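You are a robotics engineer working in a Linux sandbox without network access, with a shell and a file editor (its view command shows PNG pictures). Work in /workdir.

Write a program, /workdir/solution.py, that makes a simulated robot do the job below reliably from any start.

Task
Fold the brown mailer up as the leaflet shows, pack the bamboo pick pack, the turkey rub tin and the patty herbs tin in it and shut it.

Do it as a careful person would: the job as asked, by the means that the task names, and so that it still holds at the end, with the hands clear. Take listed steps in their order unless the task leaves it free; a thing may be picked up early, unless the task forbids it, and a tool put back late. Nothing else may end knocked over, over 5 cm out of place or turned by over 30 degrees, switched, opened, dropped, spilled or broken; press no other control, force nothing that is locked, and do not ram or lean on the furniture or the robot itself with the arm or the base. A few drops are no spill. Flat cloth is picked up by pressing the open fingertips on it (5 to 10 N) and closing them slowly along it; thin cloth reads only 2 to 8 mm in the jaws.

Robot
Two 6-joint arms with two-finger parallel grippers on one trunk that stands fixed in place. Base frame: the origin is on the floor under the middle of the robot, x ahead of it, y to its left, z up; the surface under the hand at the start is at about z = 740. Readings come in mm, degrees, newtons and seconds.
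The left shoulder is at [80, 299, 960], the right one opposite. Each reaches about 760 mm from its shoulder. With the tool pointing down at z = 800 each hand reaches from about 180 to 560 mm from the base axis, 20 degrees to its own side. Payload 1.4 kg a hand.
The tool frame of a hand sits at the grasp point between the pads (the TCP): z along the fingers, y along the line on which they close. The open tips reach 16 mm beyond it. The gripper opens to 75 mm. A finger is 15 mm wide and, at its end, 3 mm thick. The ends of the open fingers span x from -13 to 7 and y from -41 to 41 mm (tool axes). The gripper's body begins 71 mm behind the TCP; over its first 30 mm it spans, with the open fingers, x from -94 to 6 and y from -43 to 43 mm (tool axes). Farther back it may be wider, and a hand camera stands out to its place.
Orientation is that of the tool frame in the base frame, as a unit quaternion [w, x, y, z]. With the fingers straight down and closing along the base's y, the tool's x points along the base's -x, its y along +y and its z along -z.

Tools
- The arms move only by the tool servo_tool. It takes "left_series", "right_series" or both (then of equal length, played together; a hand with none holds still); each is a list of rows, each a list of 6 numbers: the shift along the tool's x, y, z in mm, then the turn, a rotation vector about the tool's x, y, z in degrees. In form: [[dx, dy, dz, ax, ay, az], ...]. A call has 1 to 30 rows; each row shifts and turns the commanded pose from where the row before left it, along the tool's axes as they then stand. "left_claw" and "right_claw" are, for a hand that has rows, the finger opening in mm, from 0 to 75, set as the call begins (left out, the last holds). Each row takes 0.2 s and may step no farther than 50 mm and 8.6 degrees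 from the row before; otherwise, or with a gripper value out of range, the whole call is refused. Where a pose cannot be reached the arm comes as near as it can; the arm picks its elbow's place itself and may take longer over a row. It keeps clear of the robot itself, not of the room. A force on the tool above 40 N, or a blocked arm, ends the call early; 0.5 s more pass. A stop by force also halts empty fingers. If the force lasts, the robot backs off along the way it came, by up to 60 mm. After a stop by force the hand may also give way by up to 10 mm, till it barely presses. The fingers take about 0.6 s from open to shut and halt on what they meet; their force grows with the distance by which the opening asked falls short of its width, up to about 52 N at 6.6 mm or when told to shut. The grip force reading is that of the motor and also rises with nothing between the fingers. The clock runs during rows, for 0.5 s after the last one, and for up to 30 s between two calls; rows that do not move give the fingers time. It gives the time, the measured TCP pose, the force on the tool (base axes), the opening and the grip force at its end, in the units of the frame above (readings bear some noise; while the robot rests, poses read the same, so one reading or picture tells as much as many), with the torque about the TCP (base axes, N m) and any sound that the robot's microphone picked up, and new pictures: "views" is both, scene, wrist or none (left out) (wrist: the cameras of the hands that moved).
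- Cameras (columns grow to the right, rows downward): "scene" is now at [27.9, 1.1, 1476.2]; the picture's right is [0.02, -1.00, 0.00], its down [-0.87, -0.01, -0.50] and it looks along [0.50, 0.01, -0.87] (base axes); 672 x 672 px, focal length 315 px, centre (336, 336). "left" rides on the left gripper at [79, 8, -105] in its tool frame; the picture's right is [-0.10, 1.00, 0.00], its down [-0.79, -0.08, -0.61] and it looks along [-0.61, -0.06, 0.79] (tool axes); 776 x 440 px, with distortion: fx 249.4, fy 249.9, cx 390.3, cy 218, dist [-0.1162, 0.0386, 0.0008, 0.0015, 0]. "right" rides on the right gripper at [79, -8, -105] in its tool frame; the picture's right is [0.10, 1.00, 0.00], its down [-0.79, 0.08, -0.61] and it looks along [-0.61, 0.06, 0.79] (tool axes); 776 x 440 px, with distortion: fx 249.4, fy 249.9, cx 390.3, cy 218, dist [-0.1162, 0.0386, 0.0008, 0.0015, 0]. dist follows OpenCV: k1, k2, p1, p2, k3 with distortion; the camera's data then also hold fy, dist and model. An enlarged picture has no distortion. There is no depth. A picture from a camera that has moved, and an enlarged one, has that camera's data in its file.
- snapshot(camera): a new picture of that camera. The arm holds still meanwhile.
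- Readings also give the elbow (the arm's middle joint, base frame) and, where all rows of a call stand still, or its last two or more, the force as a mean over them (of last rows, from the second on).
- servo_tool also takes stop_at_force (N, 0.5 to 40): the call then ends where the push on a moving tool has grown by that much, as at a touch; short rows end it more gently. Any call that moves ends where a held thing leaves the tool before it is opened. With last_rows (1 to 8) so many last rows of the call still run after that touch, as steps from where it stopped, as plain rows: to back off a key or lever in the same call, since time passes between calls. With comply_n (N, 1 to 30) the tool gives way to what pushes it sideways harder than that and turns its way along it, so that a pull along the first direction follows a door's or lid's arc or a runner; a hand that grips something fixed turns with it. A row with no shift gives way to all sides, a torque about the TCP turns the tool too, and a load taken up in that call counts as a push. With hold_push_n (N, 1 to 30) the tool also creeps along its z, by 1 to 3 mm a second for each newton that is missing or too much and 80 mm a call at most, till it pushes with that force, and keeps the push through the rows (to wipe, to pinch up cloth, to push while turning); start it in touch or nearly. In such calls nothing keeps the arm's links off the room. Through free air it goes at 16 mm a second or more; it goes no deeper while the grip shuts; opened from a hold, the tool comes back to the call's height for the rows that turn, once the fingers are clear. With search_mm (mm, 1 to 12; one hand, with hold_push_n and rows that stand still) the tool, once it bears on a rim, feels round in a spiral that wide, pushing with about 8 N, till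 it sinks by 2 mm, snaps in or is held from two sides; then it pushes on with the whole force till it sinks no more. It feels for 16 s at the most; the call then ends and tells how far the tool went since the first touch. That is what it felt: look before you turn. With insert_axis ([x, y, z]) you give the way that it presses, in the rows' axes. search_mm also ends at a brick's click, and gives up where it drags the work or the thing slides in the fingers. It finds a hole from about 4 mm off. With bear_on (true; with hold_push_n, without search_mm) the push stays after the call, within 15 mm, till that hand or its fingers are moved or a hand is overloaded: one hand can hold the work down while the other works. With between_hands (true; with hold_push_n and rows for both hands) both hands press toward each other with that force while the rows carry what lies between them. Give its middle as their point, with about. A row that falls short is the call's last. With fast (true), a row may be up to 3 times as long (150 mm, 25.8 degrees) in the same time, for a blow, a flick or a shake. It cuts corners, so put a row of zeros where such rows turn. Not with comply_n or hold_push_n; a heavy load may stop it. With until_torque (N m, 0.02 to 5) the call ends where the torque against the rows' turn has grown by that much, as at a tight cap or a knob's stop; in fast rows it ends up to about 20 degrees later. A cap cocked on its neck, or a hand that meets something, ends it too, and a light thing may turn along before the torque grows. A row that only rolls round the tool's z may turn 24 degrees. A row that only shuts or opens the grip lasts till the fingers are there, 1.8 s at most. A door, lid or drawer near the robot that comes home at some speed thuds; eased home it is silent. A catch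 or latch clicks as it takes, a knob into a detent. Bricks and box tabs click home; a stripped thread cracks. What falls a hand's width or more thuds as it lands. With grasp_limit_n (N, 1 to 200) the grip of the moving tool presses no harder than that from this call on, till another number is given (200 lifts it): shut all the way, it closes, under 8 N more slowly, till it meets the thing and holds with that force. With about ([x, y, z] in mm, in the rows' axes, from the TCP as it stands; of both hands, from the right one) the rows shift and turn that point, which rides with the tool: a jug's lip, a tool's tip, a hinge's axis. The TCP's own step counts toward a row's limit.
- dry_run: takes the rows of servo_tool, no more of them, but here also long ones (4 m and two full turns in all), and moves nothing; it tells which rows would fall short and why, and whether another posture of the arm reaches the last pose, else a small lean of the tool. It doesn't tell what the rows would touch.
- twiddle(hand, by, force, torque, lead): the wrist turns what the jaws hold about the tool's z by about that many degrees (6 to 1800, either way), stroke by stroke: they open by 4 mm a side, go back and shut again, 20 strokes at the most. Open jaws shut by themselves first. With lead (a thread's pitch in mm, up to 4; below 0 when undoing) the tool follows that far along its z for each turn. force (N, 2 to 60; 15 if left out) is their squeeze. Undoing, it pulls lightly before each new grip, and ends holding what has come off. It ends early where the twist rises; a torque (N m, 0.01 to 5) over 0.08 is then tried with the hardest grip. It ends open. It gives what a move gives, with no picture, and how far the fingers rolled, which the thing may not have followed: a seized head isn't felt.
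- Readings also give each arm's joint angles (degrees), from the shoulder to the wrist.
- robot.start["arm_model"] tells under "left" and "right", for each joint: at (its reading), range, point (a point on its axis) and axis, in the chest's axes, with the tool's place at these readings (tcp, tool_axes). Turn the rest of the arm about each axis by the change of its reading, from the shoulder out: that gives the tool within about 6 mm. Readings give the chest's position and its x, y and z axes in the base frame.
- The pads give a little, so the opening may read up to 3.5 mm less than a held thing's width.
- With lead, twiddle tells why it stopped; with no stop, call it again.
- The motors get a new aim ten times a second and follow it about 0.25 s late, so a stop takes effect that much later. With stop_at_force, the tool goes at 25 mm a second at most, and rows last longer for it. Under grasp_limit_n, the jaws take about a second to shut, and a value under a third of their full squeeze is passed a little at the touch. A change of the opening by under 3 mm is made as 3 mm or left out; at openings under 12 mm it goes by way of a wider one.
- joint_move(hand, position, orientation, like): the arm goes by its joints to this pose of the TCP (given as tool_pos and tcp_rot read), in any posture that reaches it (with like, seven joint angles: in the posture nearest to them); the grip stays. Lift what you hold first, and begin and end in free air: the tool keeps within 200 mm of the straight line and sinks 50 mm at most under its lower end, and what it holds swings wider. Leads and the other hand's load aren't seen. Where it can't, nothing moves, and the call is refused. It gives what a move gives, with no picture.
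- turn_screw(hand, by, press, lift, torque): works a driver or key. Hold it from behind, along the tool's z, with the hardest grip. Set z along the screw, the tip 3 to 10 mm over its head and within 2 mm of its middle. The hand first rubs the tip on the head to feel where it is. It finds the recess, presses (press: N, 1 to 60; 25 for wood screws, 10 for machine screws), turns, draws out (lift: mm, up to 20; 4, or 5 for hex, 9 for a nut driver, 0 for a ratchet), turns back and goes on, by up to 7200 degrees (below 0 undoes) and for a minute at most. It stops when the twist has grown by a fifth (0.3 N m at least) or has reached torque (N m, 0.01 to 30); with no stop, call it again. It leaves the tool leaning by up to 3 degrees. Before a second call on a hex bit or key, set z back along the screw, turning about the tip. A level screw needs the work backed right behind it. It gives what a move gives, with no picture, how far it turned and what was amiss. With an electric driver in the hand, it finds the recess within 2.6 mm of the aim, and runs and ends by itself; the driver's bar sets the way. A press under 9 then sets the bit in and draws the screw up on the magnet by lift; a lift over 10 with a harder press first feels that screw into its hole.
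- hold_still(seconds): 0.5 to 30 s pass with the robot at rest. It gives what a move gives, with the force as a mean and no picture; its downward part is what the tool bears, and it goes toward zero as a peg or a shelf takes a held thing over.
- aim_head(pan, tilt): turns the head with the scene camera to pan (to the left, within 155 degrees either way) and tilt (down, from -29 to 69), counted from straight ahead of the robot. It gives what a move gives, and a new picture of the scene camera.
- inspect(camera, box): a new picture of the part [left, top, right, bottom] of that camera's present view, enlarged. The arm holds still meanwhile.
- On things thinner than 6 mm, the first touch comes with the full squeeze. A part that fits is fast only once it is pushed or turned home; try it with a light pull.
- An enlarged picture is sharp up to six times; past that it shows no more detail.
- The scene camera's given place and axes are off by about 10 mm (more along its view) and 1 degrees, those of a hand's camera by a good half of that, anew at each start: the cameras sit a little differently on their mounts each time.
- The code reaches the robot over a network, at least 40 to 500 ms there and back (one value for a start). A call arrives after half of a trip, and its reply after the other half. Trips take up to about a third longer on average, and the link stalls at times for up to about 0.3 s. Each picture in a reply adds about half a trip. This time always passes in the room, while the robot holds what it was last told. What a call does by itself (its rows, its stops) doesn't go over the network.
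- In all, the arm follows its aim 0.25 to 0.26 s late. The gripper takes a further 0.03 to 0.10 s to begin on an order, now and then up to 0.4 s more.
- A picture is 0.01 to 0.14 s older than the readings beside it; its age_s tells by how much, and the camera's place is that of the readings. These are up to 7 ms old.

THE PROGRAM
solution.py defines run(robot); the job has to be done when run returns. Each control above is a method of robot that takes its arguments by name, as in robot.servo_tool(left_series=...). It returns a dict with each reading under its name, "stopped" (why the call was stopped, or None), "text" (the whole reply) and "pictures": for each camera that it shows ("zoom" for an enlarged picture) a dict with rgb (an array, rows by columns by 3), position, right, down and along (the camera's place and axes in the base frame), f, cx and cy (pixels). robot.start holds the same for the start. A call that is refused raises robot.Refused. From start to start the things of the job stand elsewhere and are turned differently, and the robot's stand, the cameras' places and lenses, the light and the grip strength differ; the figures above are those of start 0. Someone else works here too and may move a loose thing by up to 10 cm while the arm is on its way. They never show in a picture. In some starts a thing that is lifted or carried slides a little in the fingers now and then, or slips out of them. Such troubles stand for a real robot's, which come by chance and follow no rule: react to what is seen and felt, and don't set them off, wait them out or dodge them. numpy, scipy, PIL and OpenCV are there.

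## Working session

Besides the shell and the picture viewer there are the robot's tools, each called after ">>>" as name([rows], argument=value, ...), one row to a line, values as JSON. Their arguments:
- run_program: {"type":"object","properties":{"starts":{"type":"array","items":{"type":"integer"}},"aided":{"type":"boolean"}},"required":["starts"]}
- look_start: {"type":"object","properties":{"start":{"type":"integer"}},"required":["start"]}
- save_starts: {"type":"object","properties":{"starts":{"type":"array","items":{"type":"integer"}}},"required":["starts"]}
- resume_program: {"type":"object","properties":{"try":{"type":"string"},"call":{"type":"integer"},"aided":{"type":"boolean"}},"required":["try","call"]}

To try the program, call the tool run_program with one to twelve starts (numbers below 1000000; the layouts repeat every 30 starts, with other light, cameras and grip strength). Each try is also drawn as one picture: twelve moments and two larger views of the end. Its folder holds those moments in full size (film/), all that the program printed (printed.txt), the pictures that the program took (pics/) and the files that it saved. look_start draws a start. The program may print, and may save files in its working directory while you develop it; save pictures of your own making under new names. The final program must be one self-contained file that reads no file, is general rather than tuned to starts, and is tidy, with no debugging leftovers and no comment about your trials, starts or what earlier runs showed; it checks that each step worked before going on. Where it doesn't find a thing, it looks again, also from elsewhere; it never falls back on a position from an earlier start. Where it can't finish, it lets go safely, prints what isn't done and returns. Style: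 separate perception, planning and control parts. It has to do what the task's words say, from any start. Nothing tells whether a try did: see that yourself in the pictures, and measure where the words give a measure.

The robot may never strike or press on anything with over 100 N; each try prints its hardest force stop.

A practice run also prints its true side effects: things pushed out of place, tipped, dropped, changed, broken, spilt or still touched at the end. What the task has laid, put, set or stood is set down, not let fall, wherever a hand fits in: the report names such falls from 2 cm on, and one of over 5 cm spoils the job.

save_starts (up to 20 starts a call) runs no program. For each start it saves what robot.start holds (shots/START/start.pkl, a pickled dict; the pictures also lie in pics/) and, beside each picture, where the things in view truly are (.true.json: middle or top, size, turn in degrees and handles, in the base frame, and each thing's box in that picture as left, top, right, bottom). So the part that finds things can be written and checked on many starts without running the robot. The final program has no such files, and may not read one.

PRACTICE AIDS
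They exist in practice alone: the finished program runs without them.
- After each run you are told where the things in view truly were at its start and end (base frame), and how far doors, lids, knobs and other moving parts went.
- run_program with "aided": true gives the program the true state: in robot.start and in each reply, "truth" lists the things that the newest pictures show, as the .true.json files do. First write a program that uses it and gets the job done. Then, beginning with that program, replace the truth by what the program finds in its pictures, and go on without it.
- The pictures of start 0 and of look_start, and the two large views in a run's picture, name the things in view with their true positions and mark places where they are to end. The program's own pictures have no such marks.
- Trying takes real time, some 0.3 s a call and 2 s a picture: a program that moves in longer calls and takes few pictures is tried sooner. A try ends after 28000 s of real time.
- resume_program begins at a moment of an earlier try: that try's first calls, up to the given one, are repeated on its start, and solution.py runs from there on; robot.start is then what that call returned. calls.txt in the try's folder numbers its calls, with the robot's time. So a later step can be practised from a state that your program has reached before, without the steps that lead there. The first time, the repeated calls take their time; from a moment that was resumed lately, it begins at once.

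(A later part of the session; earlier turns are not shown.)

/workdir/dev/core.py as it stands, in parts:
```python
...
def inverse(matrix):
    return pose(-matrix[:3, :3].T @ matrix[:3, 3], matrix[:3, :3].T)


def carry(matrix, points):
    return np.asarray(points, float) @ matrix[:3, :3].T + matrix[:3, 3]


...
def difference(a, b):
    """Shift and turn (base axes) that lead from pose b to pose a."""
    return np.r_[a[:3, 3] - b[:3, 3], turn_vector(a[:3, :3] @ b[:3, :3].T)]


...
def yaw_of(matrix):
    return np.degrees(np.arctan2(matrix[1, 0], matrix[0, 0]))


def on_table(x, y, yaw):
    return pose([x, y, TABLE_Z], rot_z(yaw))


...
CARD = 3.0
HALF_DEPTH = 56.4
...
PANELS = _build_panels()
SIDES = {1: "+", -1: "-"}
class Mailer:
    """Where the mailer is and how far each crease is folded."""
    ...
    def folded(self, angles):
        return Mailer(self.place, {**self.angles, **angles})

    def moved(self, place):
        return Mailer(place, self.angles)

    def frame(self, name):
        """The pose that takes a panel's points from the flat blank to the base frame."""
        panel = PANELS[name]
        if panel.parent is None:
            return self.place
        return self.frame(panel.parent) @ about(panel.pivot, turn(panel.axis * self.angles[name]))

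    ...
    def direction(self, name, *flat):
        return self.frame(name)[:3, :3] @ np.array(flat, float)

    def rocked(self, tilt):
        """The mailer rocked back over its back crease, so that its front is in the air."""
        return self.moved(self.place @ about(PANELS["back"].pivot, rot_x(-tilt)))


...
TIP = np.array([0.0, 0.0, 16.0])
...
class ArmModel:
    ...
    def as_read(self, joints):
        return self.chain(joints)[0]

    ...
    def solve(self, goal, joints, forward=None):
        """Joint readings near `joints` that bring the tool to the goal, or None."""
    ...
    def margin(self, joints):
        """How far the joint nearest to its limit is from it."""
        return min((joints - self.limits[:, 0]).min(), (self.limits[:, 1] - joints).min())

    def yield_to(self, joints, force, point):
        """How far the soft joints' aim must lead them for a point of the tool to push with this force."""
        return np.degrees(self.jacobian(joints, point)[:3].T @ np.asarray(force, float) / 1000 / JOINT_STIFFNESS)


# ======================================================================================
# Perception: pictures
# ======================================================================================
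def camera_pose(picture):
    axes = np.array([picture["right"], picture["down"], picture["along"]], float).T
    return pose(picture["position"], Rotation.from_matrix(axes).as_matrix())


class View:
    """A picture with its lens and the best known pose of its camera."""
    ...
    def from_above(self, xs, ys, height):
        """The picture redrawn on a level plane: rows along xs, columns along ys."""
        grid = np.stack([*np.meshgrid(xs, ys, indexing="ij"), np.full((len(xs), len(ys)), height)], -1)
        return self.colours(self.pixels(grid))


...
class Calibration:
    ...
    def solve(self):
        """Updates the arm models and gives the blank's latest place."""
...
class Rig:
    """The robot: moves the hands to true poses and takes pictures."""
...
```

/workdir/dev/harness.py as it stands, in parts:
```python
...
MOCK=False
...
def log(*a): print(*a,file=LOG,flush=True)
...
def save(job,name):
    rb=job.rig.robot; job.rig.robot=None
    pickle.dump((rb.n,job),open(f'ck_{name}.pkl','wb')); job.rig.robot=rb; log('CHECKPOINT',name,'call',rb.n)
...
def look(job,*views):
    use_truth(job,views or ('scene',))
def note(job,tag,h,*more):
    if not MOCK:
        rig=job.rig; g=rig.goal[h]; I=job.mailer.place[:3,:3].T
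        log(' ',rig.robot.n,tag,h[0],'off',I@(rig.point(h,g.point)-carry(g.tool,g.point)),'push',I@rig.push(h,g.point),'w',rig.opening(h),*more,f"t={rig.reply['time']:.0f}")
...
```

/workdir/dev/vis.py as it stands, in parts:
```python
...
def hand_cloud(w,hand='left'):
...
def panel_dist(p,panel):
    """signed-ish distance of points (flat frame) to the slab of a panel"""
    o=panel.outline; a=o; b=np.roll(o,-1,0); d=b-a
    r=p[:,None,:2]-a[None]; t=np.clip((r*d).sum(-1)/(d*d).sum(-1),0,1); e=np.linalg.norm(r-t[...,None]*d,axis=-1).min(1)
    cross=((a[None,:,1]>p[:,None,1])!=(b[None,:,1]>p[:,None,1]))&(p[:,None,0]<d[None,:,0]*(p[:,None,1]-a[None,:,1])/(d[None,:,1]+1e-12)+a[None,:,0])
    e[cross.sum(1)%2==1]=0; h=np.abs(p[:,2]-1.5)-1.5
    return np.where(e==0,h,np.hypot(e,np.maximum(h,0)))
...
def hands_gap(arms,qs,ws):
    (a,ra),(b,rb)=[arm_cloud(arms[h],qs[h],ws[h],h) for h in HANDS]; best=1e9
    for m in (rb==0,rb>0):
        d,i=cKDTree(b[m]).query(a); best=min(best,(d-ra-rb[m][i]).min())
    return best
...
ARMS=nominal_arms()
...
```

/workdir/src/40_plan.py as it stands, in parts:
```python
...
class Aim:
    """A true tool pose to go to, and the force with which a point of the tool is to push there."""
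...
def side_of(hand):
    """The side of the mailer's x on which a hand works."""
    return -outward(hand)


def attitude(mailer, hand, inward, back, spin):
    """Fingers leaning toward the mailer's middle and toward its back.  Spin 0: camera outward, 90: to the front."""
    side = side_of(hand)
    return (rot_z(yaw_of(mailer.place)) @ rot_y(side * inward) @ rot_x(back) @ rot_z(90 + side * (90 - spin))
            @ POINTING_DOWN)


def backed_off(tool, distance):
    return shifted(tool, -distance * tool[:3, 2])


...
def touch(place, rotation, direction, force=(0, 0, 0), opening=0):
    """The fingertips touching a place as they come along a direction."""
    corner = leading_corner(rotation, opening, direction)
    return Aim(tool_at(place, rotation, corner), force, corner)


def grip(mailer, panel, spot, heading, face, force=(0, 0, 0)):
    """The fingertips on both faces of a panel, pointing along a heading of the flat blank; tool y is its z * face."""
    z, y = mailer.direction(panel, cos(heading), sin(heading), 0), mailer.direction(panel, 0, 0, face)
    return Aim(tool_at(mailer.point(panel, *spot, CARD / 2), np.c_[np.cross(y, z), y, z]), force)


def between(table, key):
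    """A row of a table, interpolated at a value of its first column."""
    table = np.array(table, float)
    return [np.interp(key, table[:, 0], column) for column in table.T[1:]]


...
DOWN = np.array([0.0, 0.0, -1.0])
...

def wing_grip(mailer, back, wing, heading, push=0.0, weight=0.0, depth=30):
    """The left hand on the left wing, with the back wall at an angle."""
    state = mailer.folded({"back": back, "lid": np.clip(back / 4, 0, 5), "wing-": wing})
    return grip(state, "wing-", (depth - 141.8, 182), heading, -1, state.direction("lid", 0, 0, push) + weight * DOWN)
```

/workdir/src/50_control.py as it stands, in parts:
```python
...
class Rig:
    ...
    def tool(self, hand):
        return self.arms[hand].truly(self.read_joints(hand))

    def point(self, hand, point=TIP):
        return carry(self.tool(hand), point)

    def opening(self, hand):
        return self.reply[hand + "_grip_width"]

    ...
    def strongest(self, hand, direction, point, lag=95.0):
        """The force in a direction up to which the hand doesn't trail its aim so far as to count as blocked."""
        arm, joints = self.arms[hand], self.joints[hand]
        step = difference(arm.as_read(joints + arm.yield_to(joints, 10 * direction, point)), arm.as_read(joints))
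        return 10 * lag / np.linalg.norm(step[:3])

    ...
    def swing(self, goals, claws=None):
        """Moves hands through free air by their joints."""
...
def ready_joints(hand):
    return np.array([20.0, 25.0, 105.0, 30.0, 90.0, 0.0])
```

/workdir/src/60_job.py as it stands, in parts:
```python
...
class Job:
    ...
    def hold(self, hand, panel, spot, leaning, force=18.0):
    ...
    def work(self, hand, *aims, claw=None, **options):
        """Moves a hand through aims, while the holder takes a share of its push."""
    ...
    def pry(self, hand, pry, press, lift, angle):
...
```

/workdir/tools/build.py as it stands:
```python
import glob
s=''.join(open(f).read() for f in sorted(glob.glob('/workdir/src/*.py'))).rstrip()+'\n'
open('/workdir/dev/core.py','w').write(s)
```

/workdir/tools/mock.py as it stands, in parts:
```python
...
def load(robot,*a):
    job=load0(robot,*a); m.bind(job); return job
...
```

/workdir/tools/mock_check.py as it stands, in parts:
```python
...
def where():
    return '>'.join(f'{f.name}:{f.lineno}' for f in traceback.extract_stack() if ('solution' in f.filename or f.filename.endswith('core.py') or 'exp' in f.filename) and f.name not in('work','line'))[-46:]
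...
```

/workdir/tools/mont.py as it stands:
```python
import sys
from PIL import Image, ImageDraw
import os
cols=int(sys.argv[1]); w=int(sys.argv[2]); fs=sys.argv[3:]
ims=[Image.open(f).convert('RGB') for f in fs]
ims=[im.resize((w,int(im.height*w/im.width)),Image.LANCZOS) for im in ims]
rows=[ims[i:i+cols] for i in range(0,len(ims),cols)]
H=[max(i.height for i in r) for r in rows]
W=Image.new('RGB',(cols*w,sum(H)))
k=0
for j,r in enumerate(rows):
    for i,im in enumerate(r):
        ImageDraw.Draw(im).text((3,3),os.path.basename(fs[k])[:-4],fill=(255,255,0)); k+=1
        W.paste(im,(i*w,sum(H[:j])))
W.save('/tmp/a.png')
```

>>> resume_program(try="016_start14", call=86, aided=true)

```text
start 14: the program ran to its end; ended at 196 s after 41 calls; force stops 0; side effects: kit left dust is still touched; picture: runs/039_start14/film.png
truly, at the start (base frame, mm): brown mailer middle [439.0, 76.0, 741.0], turned -91.0 degrees; bamboo pick pack middle [556.0, -266.0, 749.0], turned -41.0 degrees; brown mailer inside top [443.0, 76.0, 743.0], turned -91.0 degrees; turkey rub tin middle [604.0, 272.0, 750.0], turned 77.0 degrees; patty herbs tin middle [692.0, 356.0, 750.0], turned 65.0 degrees; brown mailer right front ear middle [350.0, -42.0, 741.0], turned to -0.0 degrees (shut 90.0, open 0.0); brown mailer left inner wall middle [444.0, 275.0, 741.0], turned to 0.0 degrees (shut 90.0, open 0.0); brown mailer left front ear middle [356.0, 198.0, 741.0], turned to -0.0 degrees (shut 90.0, open 0.0); brown mailer left wall top middle [443.0, 241.0, 741.0], turned to 0.0 degrees (shut 90.0, open 0.0); brown mailer right inner wall middle [434.0, -123.0, 741.0], turned to 0.0 degrees (shut 90.0, open 0.0); brown mailer right wall top middle [435.0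, -89.0, 741.0], turned to 0.0 degrees (shut 90.0, open 0.0); brown mailer left outer wall middle [443.0, 206.0, 741.0], turned to -0.0 degrees (shut 90.0, open 0.0); brown mailer right outer wall middle [436.0, -54.0, 741.0], turned to -0.0 degrees (shut 90.0, open 0.0); brown mailer front wall middle [352.0, 78.0, 741.0], turned to -0.0 degrees (shut 90.0, open 0.0); brown mailer left back ear middle [529.0, 194.0, 741.0], turned to 0.0 degrees (shut 90.0, open 0.0); brown mailer right back ear middle [523.0, -46.0, 741.0], turned to 0.0 degrees (shut 90.0, open 0.0)
truly, at the end (base frame, mm): brown mailer middle [443.0, -68.0, 746.0], turned -87.0 degrees; bamboo pick pack middle [556.0, -266.0, 749.0], turned -41.0 degrees; brown mailer inside top [447.0, -68.0, 748.0], turned -87.0 degrees; turkey rub tin middle [604.0, 272.0, 750.0], turned 77.0 degrees; brown mailer left lid wing middle [497.0, 50.0, 859.0], turned to 11.3 degrees (shut 90.0, open 0.0); brown mailer left back ear middle [498.0, 56.0, 771.0], turned to -1.0 degrees (shut 90.0, open 0.0); brown mailer right inner wall middle [453.0, -267.0, 756.0], turned to 0.0 degrees (shut 90.0, open 0.0); brown mailer lid middle [508.0, -59.0, 864.0], turned to 9.9 degrees (shut 90.0, open 0.0); brown mailer left outer wall middle [436.0, 62.0, 742.0], turned to 2.4 degrees (shut 90.0, open 0.0); brown mailer left wall top middle [434.0, 96.0, 742.0], turned to 0.4 degrees (shut 90.0, open 0.0); brown mailer right wall top middle [452.0, -232.0, 754.0], turned to 0.0 degrees (shut 90.0, open 0.0); brown mailer tuck flap middle [507.0, -55.0, 946.0], turned to -1.3 degrees (shut 90.0, open 0.0); brown mailer left inner wall middle [432.0, 131.0, 742.0], turned to 0.0 degrees (shut 90.0, open 0.0); brown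 mailer back wall middle [504.0, -63.0, 778.0], turned to 81.1 degrees (shut 90.0, open 0.0); brown mailer right front ear middle [363.0, -192.0, 752.0], turned to 0.0 degrees (shut 90.0, open 0.0); brown mailer right outer wall middle [450.0, -198.0, 753.0], turned to 0.0 degrees (shut 90.0, open 0.0)
truly, parts that move: brown mailer right front ear turns from 90 (shut) to 0 (open) degrees: -0 at the start, -0 to -0 on the way, 0 at the end; brown mailer left inner wall turns from 90 (shut) to 0 (open) degrees: 0 at the start, 0 to 0 on the way, 0 at the end; brown mailer left front ear turns from 90 (shut) to 0 (open) degrees: -0 at the start, -0 to 0.9 on the way, 0.7 at the end; brown mailer left wall top turns from 90 (shut) to 0 (open) degrees: 0 at the start, 0 to 0.4 on the way, 0.4 at the end; brown mailer right inner wall turns from 90 (shut) to 0 (open) degrees: 0 at the start, 0 to 0 on the way, 0 at the end; brown mailer right wall top turns from 90 (shut) to 0 (open) degrees: 0 at the start, 0 to 0 on the way, 0 at the end; brown mailer left outer wall turns from 90 (shut) to 0 (open) degrees: -0 at the start, -0 to 2.4 on the way, 2.4 at the end; brown mailer right outer wall turns from 90 (shut) to 0 (open) degrees: -0 at the start, -0 to -0 on the way, 0 at the end
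```

```bash
cd /workdir; cat runs/$(ls runs|tail -1)/log.txt
```

```text
  89 hold r off [ 1.4 -2.  -5.1] push [  0.2  -0.4 -10.4] w 0.0 t=146
   T 90 [424.6   2.1] -86.7  
  95 pried l off [-5.8  0.1 -5.9] push [ 5.2 -1.1 -0.4] w 30.5 [ 0.   0.1 -8.3] t=156
   T 97 [424.6   1.7] -86.7  wing-=10
  103 scoop l off [-10.4   7.5   5.1] push [ 6.   1.8 -4.6] w 50.0 t=164
   T 104 [424.6   1.8] -86.8  wing-=10
  105 grip l off [ 4.2  2.3 -0.4] push [ 0.8 -0.3 -2.3] w 2.4 t=169
   T 106 [424.6   1.3] -87.2  wing-=41
  110 hold r off [-0.3 -5.5 -4.6] push [  0.7  -0.3 -11. ] w 0.0 t=176
   T 111 [423.4  -0.5] -87.5  wing-=40
CHECKPOINT wing call 111
  112 102 l off [-2.  -1.3 -6.7] push [ 2.8 -0.8 -3.3] w 2.4 t=181
  113 114 l off [-2.3  1.3 -5.9] push [ 3.1  0.8 -6. ] w 2.7 t=182
   T 114 [421.4  -1.5] -87.0  wing-=2 back=111 lid=6
   T 117 [420.1  -3.5] -87.6  wing-=1 lid=5 front_ear-=1 tuck=-1 back=114
   T 119 [427.1 -64.1] -90.0  wing-=1 lid=2 tuck=-1 back=121
  120 135 l off [ 0.6 -5.2 -8.4] push [ 0.5  0.3 -3.6] w 2.4 t=189
   T 121 [424.5 -66.2] -88.8  wing-=-9 back_ear-=-1 lid=4 tuck=-1
  122 150 l off [2.8 0.7 1.9] push [ 0.6 -0.4 -4.6] w 2.4 t=191
   T 123 [424.5 -68.6] -88.1  wing-=-17 back_ear-=-5 lid=17 tuck=-1
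  124 162 l off [ 4.5  3.3 11.7] push [ 1.   0.4 -6. ] w 2.7 t=192
   T 125 [424.2 -71.2] -88.0  wing-=-24 back_ear-=-10 lid=28 tuck=-1
  126 back l off [ 4.6 -5.9 -9.4] push [-0.2 -0.5 -0.8] w 2.4 t=196
   T 127 [428.1 -73.7] -87.5 tilt 3 wing-=11 back_ear-=-1 lid=10 outer-=2 tuck=-1 back=81
CHECKPOINT over call 127
```

```bash
cd /workdir
python3 - <<'EOF'
p=open('src/40_plan.py').read()
p=p.replace("weight=0.0, depth=30)","weight=0.0, depth=26)")
p=p.rstrip()+'''


def front_grip(mailer, tilt, front, weight=0.0):
    """The right hand on the front wall of the rocked mailer; its weight bears on the front crease."""
    state = mailer.rocked(tilt).folded({"front": front})
    aim = grip(state, "front", (45, -93), 112, 1)
    return Aim(aim.tool, weight * DOWN, carry(inverse(aim.tool), state.point("floor", 30, -HALF_DEPTH, 0)))


class Sweep:
    """Folding a panel with the shut fingers on its outer face.

    `leanings` holds the hand's attitude for a few angles of the crease, `torques` what the crease takes (N mm).
    """

    def __init__(self, mailer, hand, crease, spot, leanings, torques):
        self.mailer, self.hand, self.crease = mailer, hand, crease
        self.spot = np.array([side_of(hand) * spot[0], spot[1]])
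        self.leanings, self.torques = leanings, torques
        self.start = mailer.angles[crease]
        panel = PANELS[crease]
        self.radius = np.linalg.norm(np.cross(panel.axis, [*self.spot, CARD / 2] - panel.pivot))

    def aim(self, angle, force=0.0, gap=0.0):
        state = self.mailer.folded({self.crease: angle})
        normal = state.direction(self.crease, 0, 0, 1)
        rotation = attitude(self.mailer, self.hand, *between(self.leanings, angle))
        return touch(state.point(self.crease, *self.spot, -gap), rotation, normal, force * normal)

    def force(self, angle):
        """A crease that has been folded before gives easily up to the angle of that fold."""
        share = np.clip((angle - self.start) / (11 + 0.8 * max(self.start, 0)), 0, 1)
        return share * between(self.torques, angle)[0] / self.radius

    def lag(self, angle, tool):
        """By how many degrees the fingers are short of an angle."""
        aim = self.aim(angle, 1.0)
        return np.degrees((carry(aim.tool, aim.point) - carry(tool, aim.point)) @ aim.force / self.radius)


def front_sweep(mailer):
    return Sweep(mailer, "right", "front", (35, -109), [(50, 15, 40, 0), (90, 15, 22, 0), (150, 15, 8, 0)],
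                 [(132, 280), (145, 420)])


def ear_sweep(mailer, hand, wall):
    if wall == "front":
        spot, leanings = (139, -79), [(0, 28, 20, 0), (90, 25, 5, 45), (170, 18, -3, 90)]
    else:
        spot, leanings = (139, 79), [(0, 48, 0, 90), (90, 35, 10, 60), (170, 20, 25, 0)]
    return Sweep(mailer, hand, f"{wall}_ear{SIDES[side_of(hand)]}", spot, leanings, [(0, 95)])


'''
open('src/40_plan.py','w').write(p)
s=open('src/60_job.py').read()
s=s.rstrip()+'''

    def sweep(self, sweep, end, rest):
        """Folds a crease to `end` and lets it come back to about `rest`."""
        rig, hand, start = self.rig, sweep.hand, sweep.start
        ready = sweep.aim(start, gap=16)
        rig.swing({hand: backed_off(ready.tool, 70)}, claws={hand: 0})
        self.work(hand, ready, sweep.aim(start, gap=2), speed=90)
        angles = np.linspace(start, end, int((end - start) / 12) + 2)[1:]
        self.work(hand, *[sweep.aim(angle, sweep.force(angle)) for angle in angles], speed=80)
        force = sweep.force(end)
        for _ in range(3):
            lag = sweep.lag(end, rig.tool(hand))
            self.note("swept", hand, f"lag {lag:.0f}")
            if lag < 3:
                break
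            force += min(lag, 15) * 0.13
            self.work(hand, sweep.aim(end, force), speed=80)
        self.look(hand)
        shares = np.linspace(1, 0, 6)[1:]
        clear = sweep.aim(rest, gap=12)
        self.work(hand, *[sweep.aim(rest + share * (end - rest), 0.6 * share * force) for share in shares], clear,
                  backed_off(clear.tool, 70), speed=120)
        self.mailer = self.mailer.folded({sweep.crease: rest})


'''
open('src/60_job.py','w').write(s)
EOF
cat > solution.py <<'EOF'
import sys; sys.path.insert(0,'/workdir/dev')
from harness import *
@quiet
def run(robot):
    job=load(robot,39,'over'); rig=job.rig; h='left'; job.gripped='wing-'
    m=Mailer(on_table(440,-60,-85)); W=lambda b,w,f:wing_grip(m,b,w,-36,weight=f,depth=30)
    job.work(h,W(65,22,.7),W(46,35,.7),speed=80); job.mailer=m.folded({'back':66}).rocked(20); job.look()
    p=job.mailer.place; tilt=np.degrees(np.arcsin(-p[2,1])); log('tilt',tilt)
    flat=job.mailer.rocked(-tilt); G=front_grip(flat,tilt,44-tilt); h='right'; job.gripped='front'
    rig.swing({h:backed_off(G.tool,80)},claws={h:60}); job.work(h,G,speed=80); job.note('at',h); job.look(h)
    job.work(h,G,claw=0,grasp_limit_n=30,wait=4); job.note('grip',h); job.look()
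    if not MOCK and not 1<rig.opening(h)<4: return
    T=rig.tool('left'); job.work('left',T,claw=30,wait=2); job.work('left',backed_off(T,70),speed=150); job.look()
    flat=flat.moved(on_table(*flat.place[:2,3],yaw_of(flat.place)))
    job.work(h,front_grip(flat,tilt/2,50-tilt/2,2),front_grip(flat,0,58,3.5),front_grip(flat,0,80,3.5),front_grip(flat,0,105,3.5),speed=70); job.note('105',h); job.look()
    job.work(h,front_grip(flat,0,80,2),front_grip(flat,0,58,0.5),speed=90); T=rig.tool(h); job.work(h,T,claw=30,wait=2); job.work(h,backed_off(T,70),speed=150)
    job.mailer=flat.folded({'front':55,'back':72,'lid':0,'wing-':25}); job.look(); job.gripped=0; save(job,'front1')
    job.hold('left','floor',(55,10),(28,12,0))
    job.sweep(front_sweep(job.mailer),148,80); job.look(); save(job,'front2')
    for wall in ('front','back'):
        job.sweep(ear_sweep(job.mailer,'right',wall),172,78); job.look()
    save(job,'ears1')
EOF
python3 tools/build.py; python3 tools/mock.py
```

```text
129 run:10 r:plate=18 JOINT=4[[14.0, -14.0, 171.0, -29.0, 73.0, 97.0]]
131 run:11 r:front_ear+=0f-
132 run:13 l:wing-=5f+
MOCK FAIL ['solution.py:13', 'core.py:982', 'core.py:872'] Trouble("the left hand can't reach [557.  84. 874.]")
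```

```bash
cd /workdir; sed -i 's/(45, -93), 112, 1)/(25, -93), 120, 1)/' src/40_plan.py; python3 tools/build.py; sed -i "s/backed_off(G.tool,80)/backed_off(G.tool,60)/; s/job.work('left',backed_off(T,70),speed=150)/job.work('left',shifted(T,m.folded({'back':46,'wing-':35}).direction('wing-',-50,0,0)),speed=150); job.park('left')/" solution.py; python3 tools/mock.py
```

```text
129 run:10  JOINT=8[[12.0, 5.0, 167.0, -46.0, 64.0, 96.0]]
131 run:11 r:front_ear+=-2f-
132 run:13 l:wing-=5f+
135 run:15 r:front_ear+=-2f-
136 run:16 r:front_ear+=-2f-
142 run:19>sweep:1004 r:plate=5
143 run:19>sweep:1005 r:front=6f-
144 run:19>sweep:1007 r:front=6f- l:front=-1f- GAP=-8
145 run:19>sweep:1019 l:front=-1f- GAP=-8
147 run:21>sweep:1005 r:front_ear+=-0f-
148 run:21>sweep:1007 r:front_ear+=-2f-
149 run:21>sweep:1019 r:front_ear+=-1f+
MOCK FAIL ['solution.py:21', 'core.py:1004', 'core.py:890'] Trouble("the right hand can't reach [ 543. -256.  814.]")
```

```bash
cd /workdir; cat > /tmp/t.py <<'EOF'
import sys,pickle,json; sys.path.insert(0,'/workdir/dev')
from core import *
ims=[]
xs,ys=np.arange(900,50,-4.),np.arange(560,-560,-4.)
for s in range(30):
    st=pickle.load(open(f'shots/{s}/start.pkl','rb')); p=st['pictures']['scene']; v=View(p,camera_pose(p),'scene')
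    im=np.nan_to_num(v.from_above(xs,ys,740)); im=np.clip(im/np.percentile(im,95)*230,0,255).astype(np.uint8)[...,::-1].copy()
    m=Mailer(on_table(410,-30,-88))
    for n,pn in PANELS.items():
        q=m.point(n,0,0,0); o=carry(m.place,np.c_[pn.outline,np.zeros(len(pn.outline))]); cv2.polylines(im,[np.c_[(560-o[:,1])/4,(900-o[:,0])/4].astype(np.int32)],True,(255,255,0),1)
    cv2.putText(im,str(s),(3,14),0,.5,(0,255,255),1); ims.append(im)
cv2.imwrite('/tmp/a.png',np.vstack([np.hstack(ims[i:i+6]) for i in range(0,30,6)]))
EOF
python3 /tmp/t.py
```

```text
(no output)
```

View /tmp/a.png

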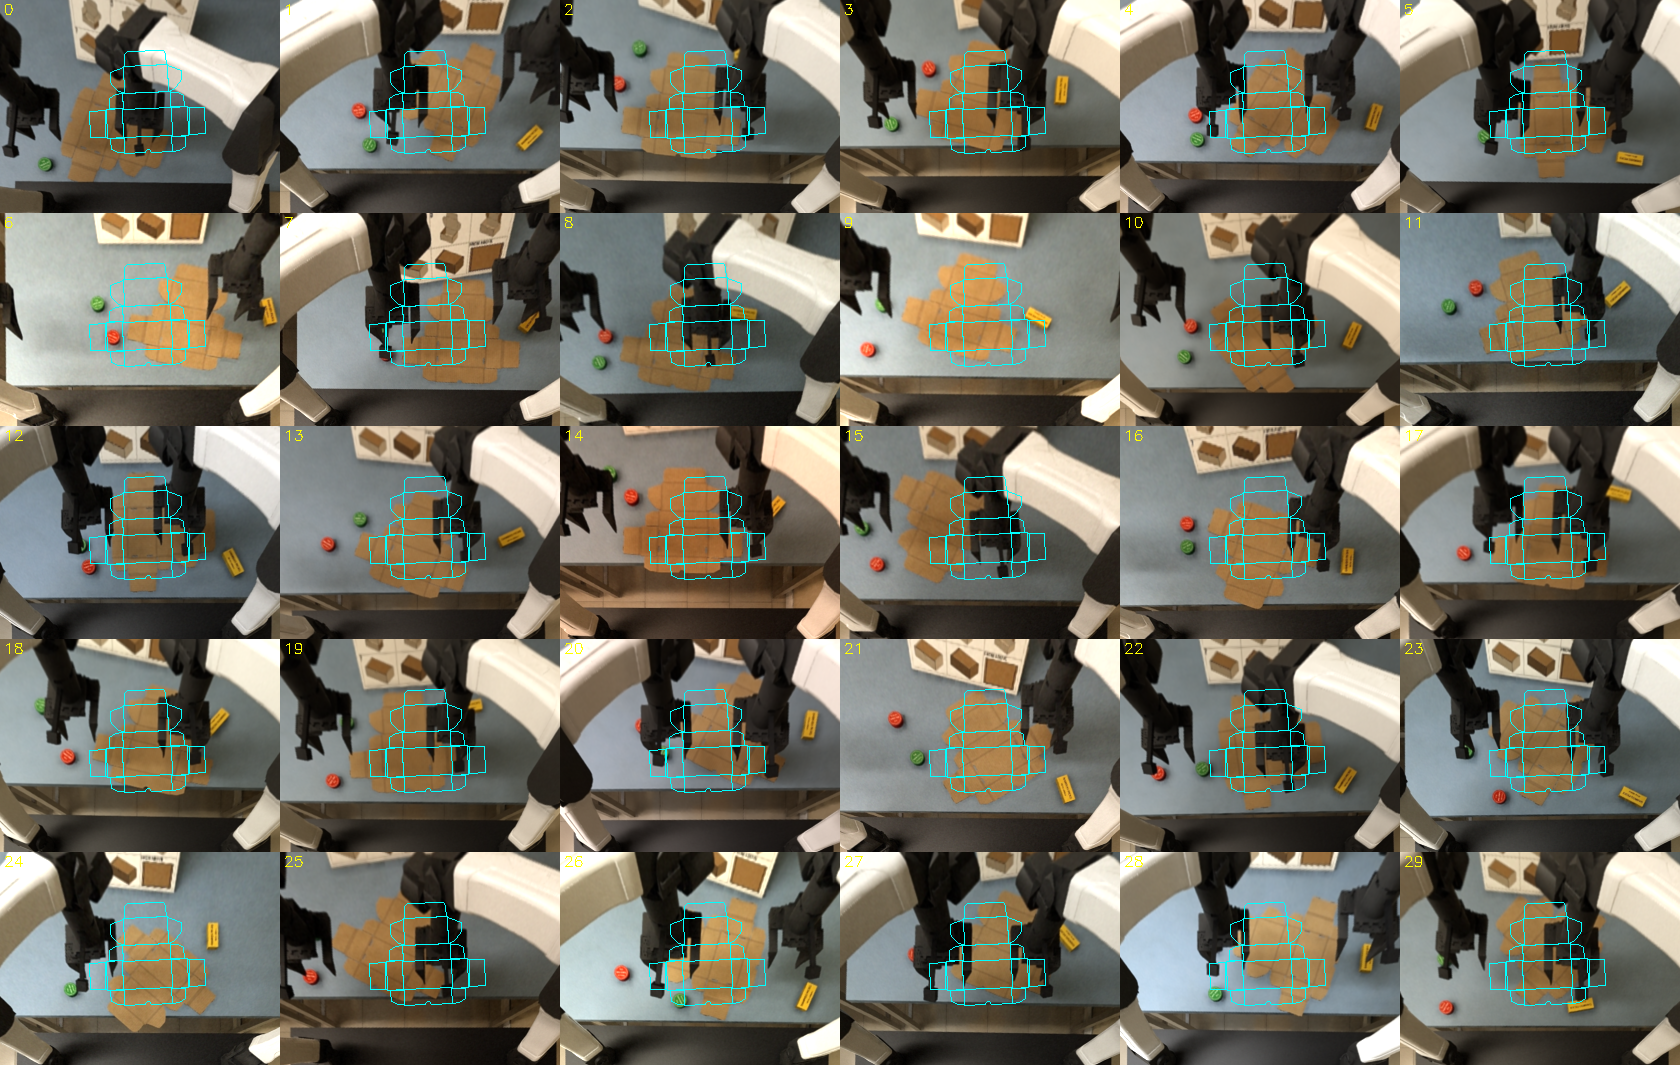

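```bash
cd /workdir; cat > dev/opt.py <<'EOF'
"""Offline search for hand attitudes."""
from vis import *
import itertools
def score(hand,T,w,state,others=(),skip=(),tipz=-3,q0=None):
    a=ARMS[hand]; q=a.solve(T,ready_joints(hand) if q0 is None else q0,a.as_read)
    if q is None: return -99,'reach',None
    s={'joint':a.margin(q)-8,'J5':q[4]-20,'J3':q[2]-35}
    if min(s.values())<-8: return min(s.values()),min(s,key=s.get),q
    pts,names=hand_cloud(w,hand); pts=pts[::2]; P=carry(T,pts); back=16-pts[:,2]; slack=np.clip((45-back)*.3,0,99)
    for n in PANELS:
        if n in skip: continue
        p=carry(inverse(state.frame(n)),P); o=PANELS[n].outline
        near=(np.abs(p[:,2])<30)&(p[:,0]>o[:,0].min()-30)&(p[:,0]<o[:,0].max()+30)&(p[:,1]>o[:,1].min()-30)&(p[:,1]<o[:,1].max()+30)
        if near.any():
            d=panel_dist(p[near],PANELS[n]); s[n]=(d+slack[near]-8*(d<-.5)*(back[near]>8)).min()
    s['table']=(P[:,2]-740+slack).min(); s['plate']=np.hypot(np.maximum(P[:,0]-135,0),np.maximum(np.abs(P[:,2]-880)-15,0)).min()-25
    for h,qo,wo in others: s['gap']=hands_gap(ARMS,{hand:q,h:qo},{hand:w,h:wo})-10
    k=min(s,key=s.get); return s[k],k,q
def search(hand,make,w=0,others=(),skip=(),I=range(-10,61,10),B=range(-20,51,10),S=range(-60,166,30),top=5,cap=99):
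    """make(rotation maker) -> (tool, state)"""
    out=[]
    for l in itertools.product(I,B,S):
        if np.hypot(*l[:2])>65: continue
        T,state=make(l); s,k,_=score(hand,T,w,state,(),skip); out.append((s,l,k))
    out.sort(reverse=True); res=[]
    if others:
        for s,l,k in out[:60]:
            T,state=make(l); s,k,_=score(hand,T,w,state,others,skip); res.append((s,l,k))
        out=sorted(res,reverse=True)
    return ' '.join(f'{l}:{s:.0f}{k}' for s,l,k in out[:top])
def holder(hand,m,spot,lean,panel='floor'):
    T=touch(m.point(panel,side_of(hand)*spot[0],spot[1],3),attitude(m,hand,*lean),DOWN).tool
    s,k,q=score(hand,T,0,m,skip=(panel,)); a=ARMS[hand]; d=difference(a.as_read(q+a.yield_to(q,10*DOWN,TIP)),a.as_read(q))
    print('holder',spot,lean,round(s),k,'N',round(950/np.linalg.norm(d[:3]))); return (hand,q,0)
def sweep_search(m,hand,crease,spot,angles,others=(),**k):
    for a in angles:
        make=lambda l:(Sweep(m,hand,crease,spot,[(0,*l)],[(0,0)]).aim(a).tool,m.folded({crease:a}))
        print(crease,a,search(hand,make,0,others,**k),flush=True)
EOF
cat > /tmp/t.py <<'EOF'
import sys; sys.path.insert(0,'/workdir/dev')
from opt import *
m=Mailer(on_table(420,0,-90),{'back':78,'front':55,'lid':3,'wing-':25})
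for spot,lean in (((70,20),(25,10,0)),((70,20),(25,0,0)),((70,20),(25,10,-20)),((70,15),(20,10,20)),((75,20),(20,15,0))):
    o=holder('left',m.folded({'front':150}),spot,lean)
o=holder('left',m,(70,20),(25,10,0))
sweep_search(m,'right','front',(45,-109),(55,100,150),[o])
m=m.folded({'front':80})
sweep_search(m,'right','front_ear+',(139,-79),(-15,45,100,135,172),[o])
sweep_search(m.folded({'front_ear+':80}),'right','back_ear+',(139,79),(-10,45,100,135,172),[o])
EOF
time python3 /tmp/t.py
```

```text
holder (70, 20) (25, 10, 0) 7 front N 18
holder (70, 20) (25, 0, 0) -9 wing- N 22
holder (70, 20) (25, 10, -20) 7 front N 16
holder (70, 15) (20, 10, 20) 3 lid N 20
holder (75, 20) (20, 15, 0) 5 front N 17
holder (70, 20) (25, 10, 0) 11 wing- N 18
front 55 (20, -20, -30):10front (0, -20, 150):10front (10, -20, 120):10front (10, 30, -60):10front (10, -20, 150):10front
front 100 (40, 40, -30):14front (10, 30, -30):14front (20, 30, -30):14front (0, 30, -30):14front (30, 40, -30):14front
front 150 (40, 0, 0):14front (50, 20, 30):14front (50, 30, -60):14front (30, -10, 0):14gap (30, 0, 0):14front
front_ear+ -15 (0, 40, 0):13front_ear+ (10, 40, 0):12front_ear+ (-10, 30, -30):11front_ear+ (0, 50, 90):10front_ear+ (0, 30, -30):10front_ear+
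front_ear+ 45 (40, 30, 150):14front_ear+ (30, 30, 150):13front_ear+ (40, 20, 150):13front_ear+ (50, 20, 90):13front_ear+ (40, 30, 90):13front_ear+
front_ear+ 100 (50, 20, 90):14front_ear+ (40, 10, 120):14front_ear+ (60, 20, 90):14front_ear+ (50, 0, 120):14front_ear+ (50, 10, 120):14front_ear+
front_ear+ 135 (40, 0, 150):14front_ear+ (60, 10, 60):14front_ear+ (50, 10, 90):13front_ear+ (30, -10, 150):13front_ear+ (60, 10, 90):13front_ear+
front_ear+ 172 (40, -20, 0):13front_ear+ (30, -20, 0):13front_ear+ (0, -10, 90):11lid (20, 0, 90):10front_ear+ (30, 0, 90):10front_ear+
back_ear+ -10 (50, 40, -30):11back_ear+ (30, 50, 150):11back_ear+ (40, 40, 120):10back_ear+ (50, 40, 120):10back_ear+ (40, 40, 0):10back_ear+
back_ear+ 45 (50, -10, 90):14back_ear+ (40, -10, 150):13back_ear+ (50, 0, 120):13back_ear+ (50, 0, 90):13back_ear+ (50, 10, 120):13back_ear+
back_ear+ 100 (40, 20, 120):14back_ear+ (40, 10, 150):14back_ear+ (50, 20, 120):14back_ear+ (50, 30, 120):14back_ear+ (30, 10, 150):14back_ear+
back_ear+ 135 (30, 20, 150):14back_ear+ (10, 30, 150):13back_ear+ (50, 10, -30):13back_ear+ (50, 10, 0):13back_ear+ (0, 40, 120):13back_ear+
back_ear+ 172 (0, 50, 90):13gap (30, 40, 30):12gap (30, 20, -30):12gap (30, 20, 0):12gap (40, 20, 0):12wing+
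real	0m49.712s
user	0m48.774s
sys	0m0.103s
```

```bash
cd /workdir; python3 - <<'EOF'
s=open('dev/opt.py').read()
s=s.replace("def score(hand,T,w,state,others=(),skip=(),tipz=-3,q0=None):","PUSHED=[None]\ndef score(hand,T,w,state,others=(),skip=(),tipz=-3,q0=None):")
s=s.replace("d=panel_dist(p[near],PANELS[n]);","d=panel_dist(p[near],PANELS[n])\n            if n==PUSHED[0]: d=np.where(np.abs(d-np.abs(p[near,2]-1.5)+1.5)<1e-6,-p[near,2],d)\n           ")
s=s.replace("    for a in angles:\n        make","    PUSHED[0]=crease\n    for a in angles:\n        make")
s+='''def sweep_check(sw,angles,others=()):
    PUSHED[0]=sw.crease; o=f'{sw.crease}: '
    for a in angles:
        s,k,q=score(sw.hand,sw.aim(a).tool,0,sw.mailer.folded({sw.crease:a}),others); o+=f'{a}:{s:.0f}{k} '
    for a in (angles[0],80):
        s,k,q=score(sw.hand,backed_off(sw.aim(a,gap=16).tool,60),0,sw.mailer,others); o+=f'| off {s:.0f}{k} '
    print(o)
'''
open('dev/opt.py','w').write(s)
p=open('src/40_plan.py').read()
p=p.replace("(35, -109), [(50, 15, 40, 0), (90, 15, 22, 0), (150, 15, 8, 0)]","(45, -109), [(50, 28, 38, -15), (100, 33, 20, -10), (150, 35, 5, 0)]")
p=p.replace("[(0, 28, 20, 0), (90, 25, 5, 45), (170, 18, -3, 90)]","[(-15, 15, 36, 0), (45, 33, 25, 45), (100, 40, 12, 80), (170, 28, 0, 90)]")
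p=p.replace("[(0, 48, 0, 90), (90, 35, 10, 60), (170, 20, 25, 0)]","[(45, 48, 0, 95), (100, 45, 15, 70), (150, 35, 25, 20), (170, 30, 25, 0)]")
open('src/40_plan.py','w').write(p)
EOF
python3 tools/build.py; cat > /tmp/t.py <<'EOF'
import sys; sys.path.insert(0,'/workdir/dev')
from opt import *
for pl in ((420,0,-90),(435,-15,-85),(405,15,-95)):
  m=Mailer(on_table(*pl),{'back':78,'front':55,'lid':3,'wing-':25})
  o=holder('left',m,(70,20),(25,10,0))
  sweep_check(front_sweep(m),(55,75,100,125,150),[o])
  m=m.folded({'front':80})
  sweep_check(ear_sweep(m,'right','front'),(-15,15,45,75,100,135,172),[o])
  sweep_check(ear_sweep(m.folded({'front_ear+':80}),'right','back'),(-5,20,45,75,100,135,172),[o])
EOF
python3 /tmp/t.py
```

```text
holder (70, 20) (25, 10, 0) 11 wing- N 18
front: 55:-0front 75:10front 100:13front 125:14front 150:14front | off -1plate | off 18joint 
front_ear+: -15:10front_ear+ 15:7front_ear+ 45:8front_ear+ 75:12front_ear+ 100:13front_ear+ 135:11wing+ 172:10front_ear+ | off 9joint | off 35joint 
back_ear+: -5:-4back_ear+ 20:9back_ear+ 45:13back_ear+ 75:0wing+ 100:3wing+ 135:6wing+ 172:8gap | off 20joint | off 25J5 
holder (70, 20) (25, 10, 0) 11 wing- N 17
front: 55:-0front 75:10front 100:13front 125:14front 150:14front | off 6joint | off 17joint 
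front_ear+: -15:10front_ear+ 15:7front_ear+ 45:8front_ear+ 75:12front_ear+ 100:13front_ear+ 135:11wing+ 172:10front_ear+ | off 7joint | off 34J5 
back_ear+: -5:-4back_ear+ 20:9back_ear+ 45:13back_ear+ 75:0wing+ 100:3wing+ 135:6wing+ 172:8gap | off -99reach | off 24J5 
holder (70, 20) (25, 10, 0) 11 wing- N 19
front: 55:-0front 75:10front 100:13front 125:14front 150:14front | off -16plate | off 21joint 
front_ear+: -15:10front_ear+ 15:7front_ear+ 45:8front_ear+ 75:12front_ear+ 100:13front_ear+ 135:11wing+ 172:10front_ear+ | off -2plate | off 26joint 
back_ear+: -5:-4back_ear+ 20:9back_ear+ 45:13back_ear+ 75:0wing+ 100:3wing+ 135:6wing+ 172:8gap | off 22J5 | off 27J5 
```

```bash
cd /workdir; sed -i 's/backed_off(ready.tool, 70)/backed_off(ready.tool, 50)/' src/60_job.py; python3 tools/build.py; python3 - <<'EOF'
s=open('solution.py').read()
s=s.replace("flat=flat.moved(on_table(*flat.place[:2,3],yaw_of(flat.place)))","flat=flat.moved(on_table(420,0,-90)); job.work(h,front_grip(flat,tilt,44-tilt))")
s=s.replace("(55,10),(28,12,0)","(70,20),(25,10,0)")
open('solution.py','w').write(s)
EOF
python3 tools/mock.py
```

```text
129 run:10  JOINT=8[[12.0, 5.0, 167.0, -46.0, 64.0, 96.0]]
131 run:11 r:front_ear+=-2f-
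132 run:13 l:wing-=5f+
135 run:14 r:front_ear+=-2f- JOINT=1[[39.0, 26.0, 158.0, -62.0, 88.0, 117.0]]
136 run:15 r:front_ear+=-2f- JOINT=-3[[23.0, 42.0, 105.0, 29.0, 55.0, 117.0]]
MOCK FAIL ['solution.py:15', 'core.py:982', 'core.py:872'] Trouble("the right hand can't reach [333. -33. 800.]")
```

```bash
cd /workdir; sed -i 's/(25, -93), 120, 1)/(25, -93), 112, -1)/' src/40_plan.py; python3 tools/build.py; python3 tools/mock.py
```

```text
132 run:13 l:wing-=5f+
144 run:19>sweep:1005 r:front=4f-
145 run:19>sweep:1007 r:front=5f- l:front=4f-
146 run:19>sweep:1019 r:front=6f-
148 run:21>sweep:1005 r:front_ear+=3f-
149 run:21>sweep:1007 r:front_ear+=-1f-
150 run:21>sweep:1019 r:front_ear+=4f+
152 run:21>sweep:1005 r:back_ear+=1f+
153 run:21>sweep:1007 r:back_ear+=2f+ r:wing+=3rail GAP=9
154 run:21>sweep:1019 r:wing+=2rail
mock ok 60 s
```

>>> resume_program(try="039_start14", call=127, aided=true)

```text
start 14: the program ran to its end; ended at 263 s after 40 calls; force stops 0; side effects: kit is still touched; picture: runs/040_start14/film.png
truly, at the start (base frame, mm): brown mailer middle [439.0, 76.0, 741.0], turned -91.0 degrees; bamboo pick pack middle [556.0, -266.0, 749.0], turned -41.0 degrees; brown mailer inside top [443.0, 76.0, 743.0], turned -91.0 degrees; turkey rub tin middle [604.0, 272.0, 750.0], turned 77.0 degrees; patty herbs tin middle [692.0, 356.0, 750.0], turned 65.0 degrees; brown mailer right front ear middle [350.0, -42.0, 741.0], turned to -0.0 degrees (shut 90.0, open 0.0); brown mailer left inner wall middle [444.0, 275.0, 741.0], turned to 0.0 degrees (shut 90.0, open 0.0); brown mailer left front ear middle [356.0, 198.0, 741.0], turned to -0.0 degrees (shut 90.0, open 0.0); brown mailer left wall top middle [443.0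, 241.0, 741.0], turned to 0.0 degrees (shut 90.0, open 0.0); brown mailer right inner wall middle [434.0, -123.0, 741.0], turned to 0.0 degrees (shut 90.0, open 0.0); brown mailer right wall top middle [435.0, -89.0, 741.0], turned to 0.0 degrees (shut 90.0, open 0.0); brown mailer left outer wall middle [443.0, 206.0, 741.0], turned to -0.0 degrees (shut 90.0, open 0.0); brown mailer right outer wall middle [436.0, -54.0, 741.0], turned to -0.0 degrees (shut 90.0, open 0.0); brown mailer front wall middle [352.0, 78.0, 741.0], turned to -0.0 degrees (shut 90.0, open 0.0); brown mailer left back ear middle [529.0, 194.0, 741.0], turned to 0.0 degrees (shut 90.0, open 0.0); brown mailer right back ear middle [523.0, -46.0, 741.0], turned to 0.0 degrees (shut 90.0, open 0.0)
truly, at the end (base frame, mm): brown mailer middle [448.0, 9.0, 741.0], turned -87.0 degrees; bamboo pick pack middle [609.0, -267.0, 749.0], turned -75.0 degrees; brown mailer inside top [452.0, 9.0, 743.0], turned -87.0 degrees; turkey rub tin middle [604.0, 272.0, 750.0], turned 77.0 degrees; patty herbs tin middle [692.0, 356.0, 750.0], turned 65.0 degrees; brown mailer left outer wall middle [441.0, 139.0, 742.0], turned to 0.7 degrees (shut 90.0, open 0.0); brown mailer left back ear middle [514.0, 133.0, 767.0], turned to -0.5 degrees (shut 90.0, open 0.0); brown mailer back wall middle [521.0, 13.0, 768.0], turned to 57.9 degrees (shut 90.0, open 0.0); brown mailer right wall top middle [456.0, -156.0, 742.0], turned to 0.1 degrees (shut 90.0, open 0.0); brown mailer right inner wall middle [458.0, -190.0, 742.0], turned to 0.1 degrees (shut 90.0, open 0.0); brown mailer left wall top middle [439.0, 174.0, 742.0], turned to 0.4 degrees (shut 90.0, open 0.0); brown mailer right outer wall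 middle [455.0, -121.0, 742.0], turned to 0.1 degrees (shut 90.0, open 0.0); brown mailer left front ear middle [370.0, 125.0, 767.0], turned to -1.1 degrees (shut 90.0, open 0.0); brown mailer right back ear middle [504.0, -85.0, 780.0], turned to 86.3 degrees (shut 90.0, open 0.0); brown mailer front wall middle [376.0, 5.0, 769.0], turned to 60.1 degrees (shut 90.0, open 0.0); brown mailer right front ear middle [403.0, -88.0, 780.0], turned to 89.8 degrees (shut 90.0, open 0.0)
truly, parts that move: brown mailer right front ear turns from 90 (shut) to 0 (open) degrees: -0 at the start, -13.9 to 172 on the way, 89.8 at the end; brown mailer left inner wall turns from 90 (shut) to 0 (open) degrees: 0 at the start, 0 to 0 on the way, 0 at the end; brown mailer left front ear turns from 90 (shut) to 0 (open) degrees: -0 at the start, -13.9 to 1.3 on the way, -1.1 at the end; brown mailer left wall top turns from 90 (shut) to 0 (open) degrees: 0 at the start, 0 to 0.4 on the way, 0.4 at the end; brown mailer right inner wall turns from 90 (shut) to 0 (open) degrees: 0 at the start, 0 to 0.1 on the way, 0.1 at the end; brown mailer right wall top turns from 90 (shut) to 0 (open) degrees: 0 at the start, 0 to 0.1 on the way, 0.1 at the end; brown mailer left outer wall turns from 90 (shut) to 0 (open) degrees: -0 at the start, -0 to 2.4 on the way, 0.7 at the end; brown mailer right outer wall turns from 90 (shut) to 0 (open) degrees: -0 at the start, -0 to 0.5 on the way, 0.1 at the end
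```

```bash
cd /workdir; cat runs/$(ls runs|tail -1)/log.txt
```

```text
   T 129 [445.6 -87.9] -76.8 tilt 30 wing-=27 lid=16 tuck=-1 back=65
tilt 30.496642288620837
  131 at r off [-0.2 -2.2 -2.8] push [-0.9  5.4 -0.8] w 60.5 t=202
   T 132 [449.9 -83.9] -77.3 tilt 23 wing-=28 lid=10 tuck=-1 outer-=1 back=65 front_ear-=1
  133 grip r off [-1.5  0.2  3.5] push [-0.7  2.7 -1.2] w 2.7 t=206
   T 134 [453.1 -82.7] -77.3 tilt 30 wing-=28 front=12 lid=11 tuck=-1 front_ear-=1 back=72
   T 138 [454.7 -82.1] -77.3 tilt 32 front=9 front_ear-=1 back=70 back_ear+=-1 lid=10
  140 105 r off [ 2.5  3.3 10. ] push [-1.   2.6 -5.5] w 2.7 t=217
   T 141 [432.3   1.2] -91.3  front=101 back=69 back_ear+=-1 lid=10 front_ear-=1
   T 145 [430.    1.6] -90.8  front=50 front_ear-=1 back=69 back_ear+=-1 lid=10
CHECKPOINT front1 call 145
  148 hold l off [-1.7 -4.3 -4.2] push [ -0.2  -0.3 -14.8] w 0.0 t=229
  151 swept r off [7.1 0.  3.7] push [ -3.    5.6 -10.6] w 0.0 lag 3 t=234
  152 swept r off [7.3 0.5 3.2] push [ -2.9   5.7 -10.7] w 0.0 lag 3 t=235
   T 153 [432.4   0.9] -89.2  front=142 front_ear+=-14 front_ear-=-14 back=69 back_ear+=-1 wing-=8
   T 155 [432.4   0.9] -89.1  back=69 front_ear-=-1 front=76 front_ear+=-1 wing-=8 lid=10
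CHECKPOINT front2 call 155
  158 swept r off [ 0.5 -8.9  1.9] push [-1.  -1.1 -1.5] w 0.0 lag -10 t=246
   T 159 [432.4   0.9] -89.2  front_ear+=172 front=60 back=69 front_ear-=-1 wing-=8
   T 161 [432.4   0.9] -89.2  back=69 front_ear+=90 front_ear-=-1 front=60 wing-=8
  164 swept r off [5.3 2.7 0.7] push [-0.9  1.4 -1.1] w 0.0 lag -2 t=258
   T 165 [433.9   3.3] -87.6  back_ear+=165 back=60 wing+=59 front_ear+=90 front_ear-=-1 lid=9
   T 167 [433.9   3.3] -87.5  back=58 front_ear-=-1 back_ear+=86 front=60 front_ear+=90
CHECKPOINT ears1 call 167
```

```bash
cd /workdir
ls runs/040*/pics | tail -12; python3 tools/mont.py 3 500 $(ls runs/040*/pics/*.png | tail -9)
```

```text
188_right.json
188_right.png
191_zoom.json
191_zoom.png
195_right.json
195_right.png
197_zoom.json
197_zoom.png
202_right.json
202_right.png
204_zoom.json
204_zoom.png
```

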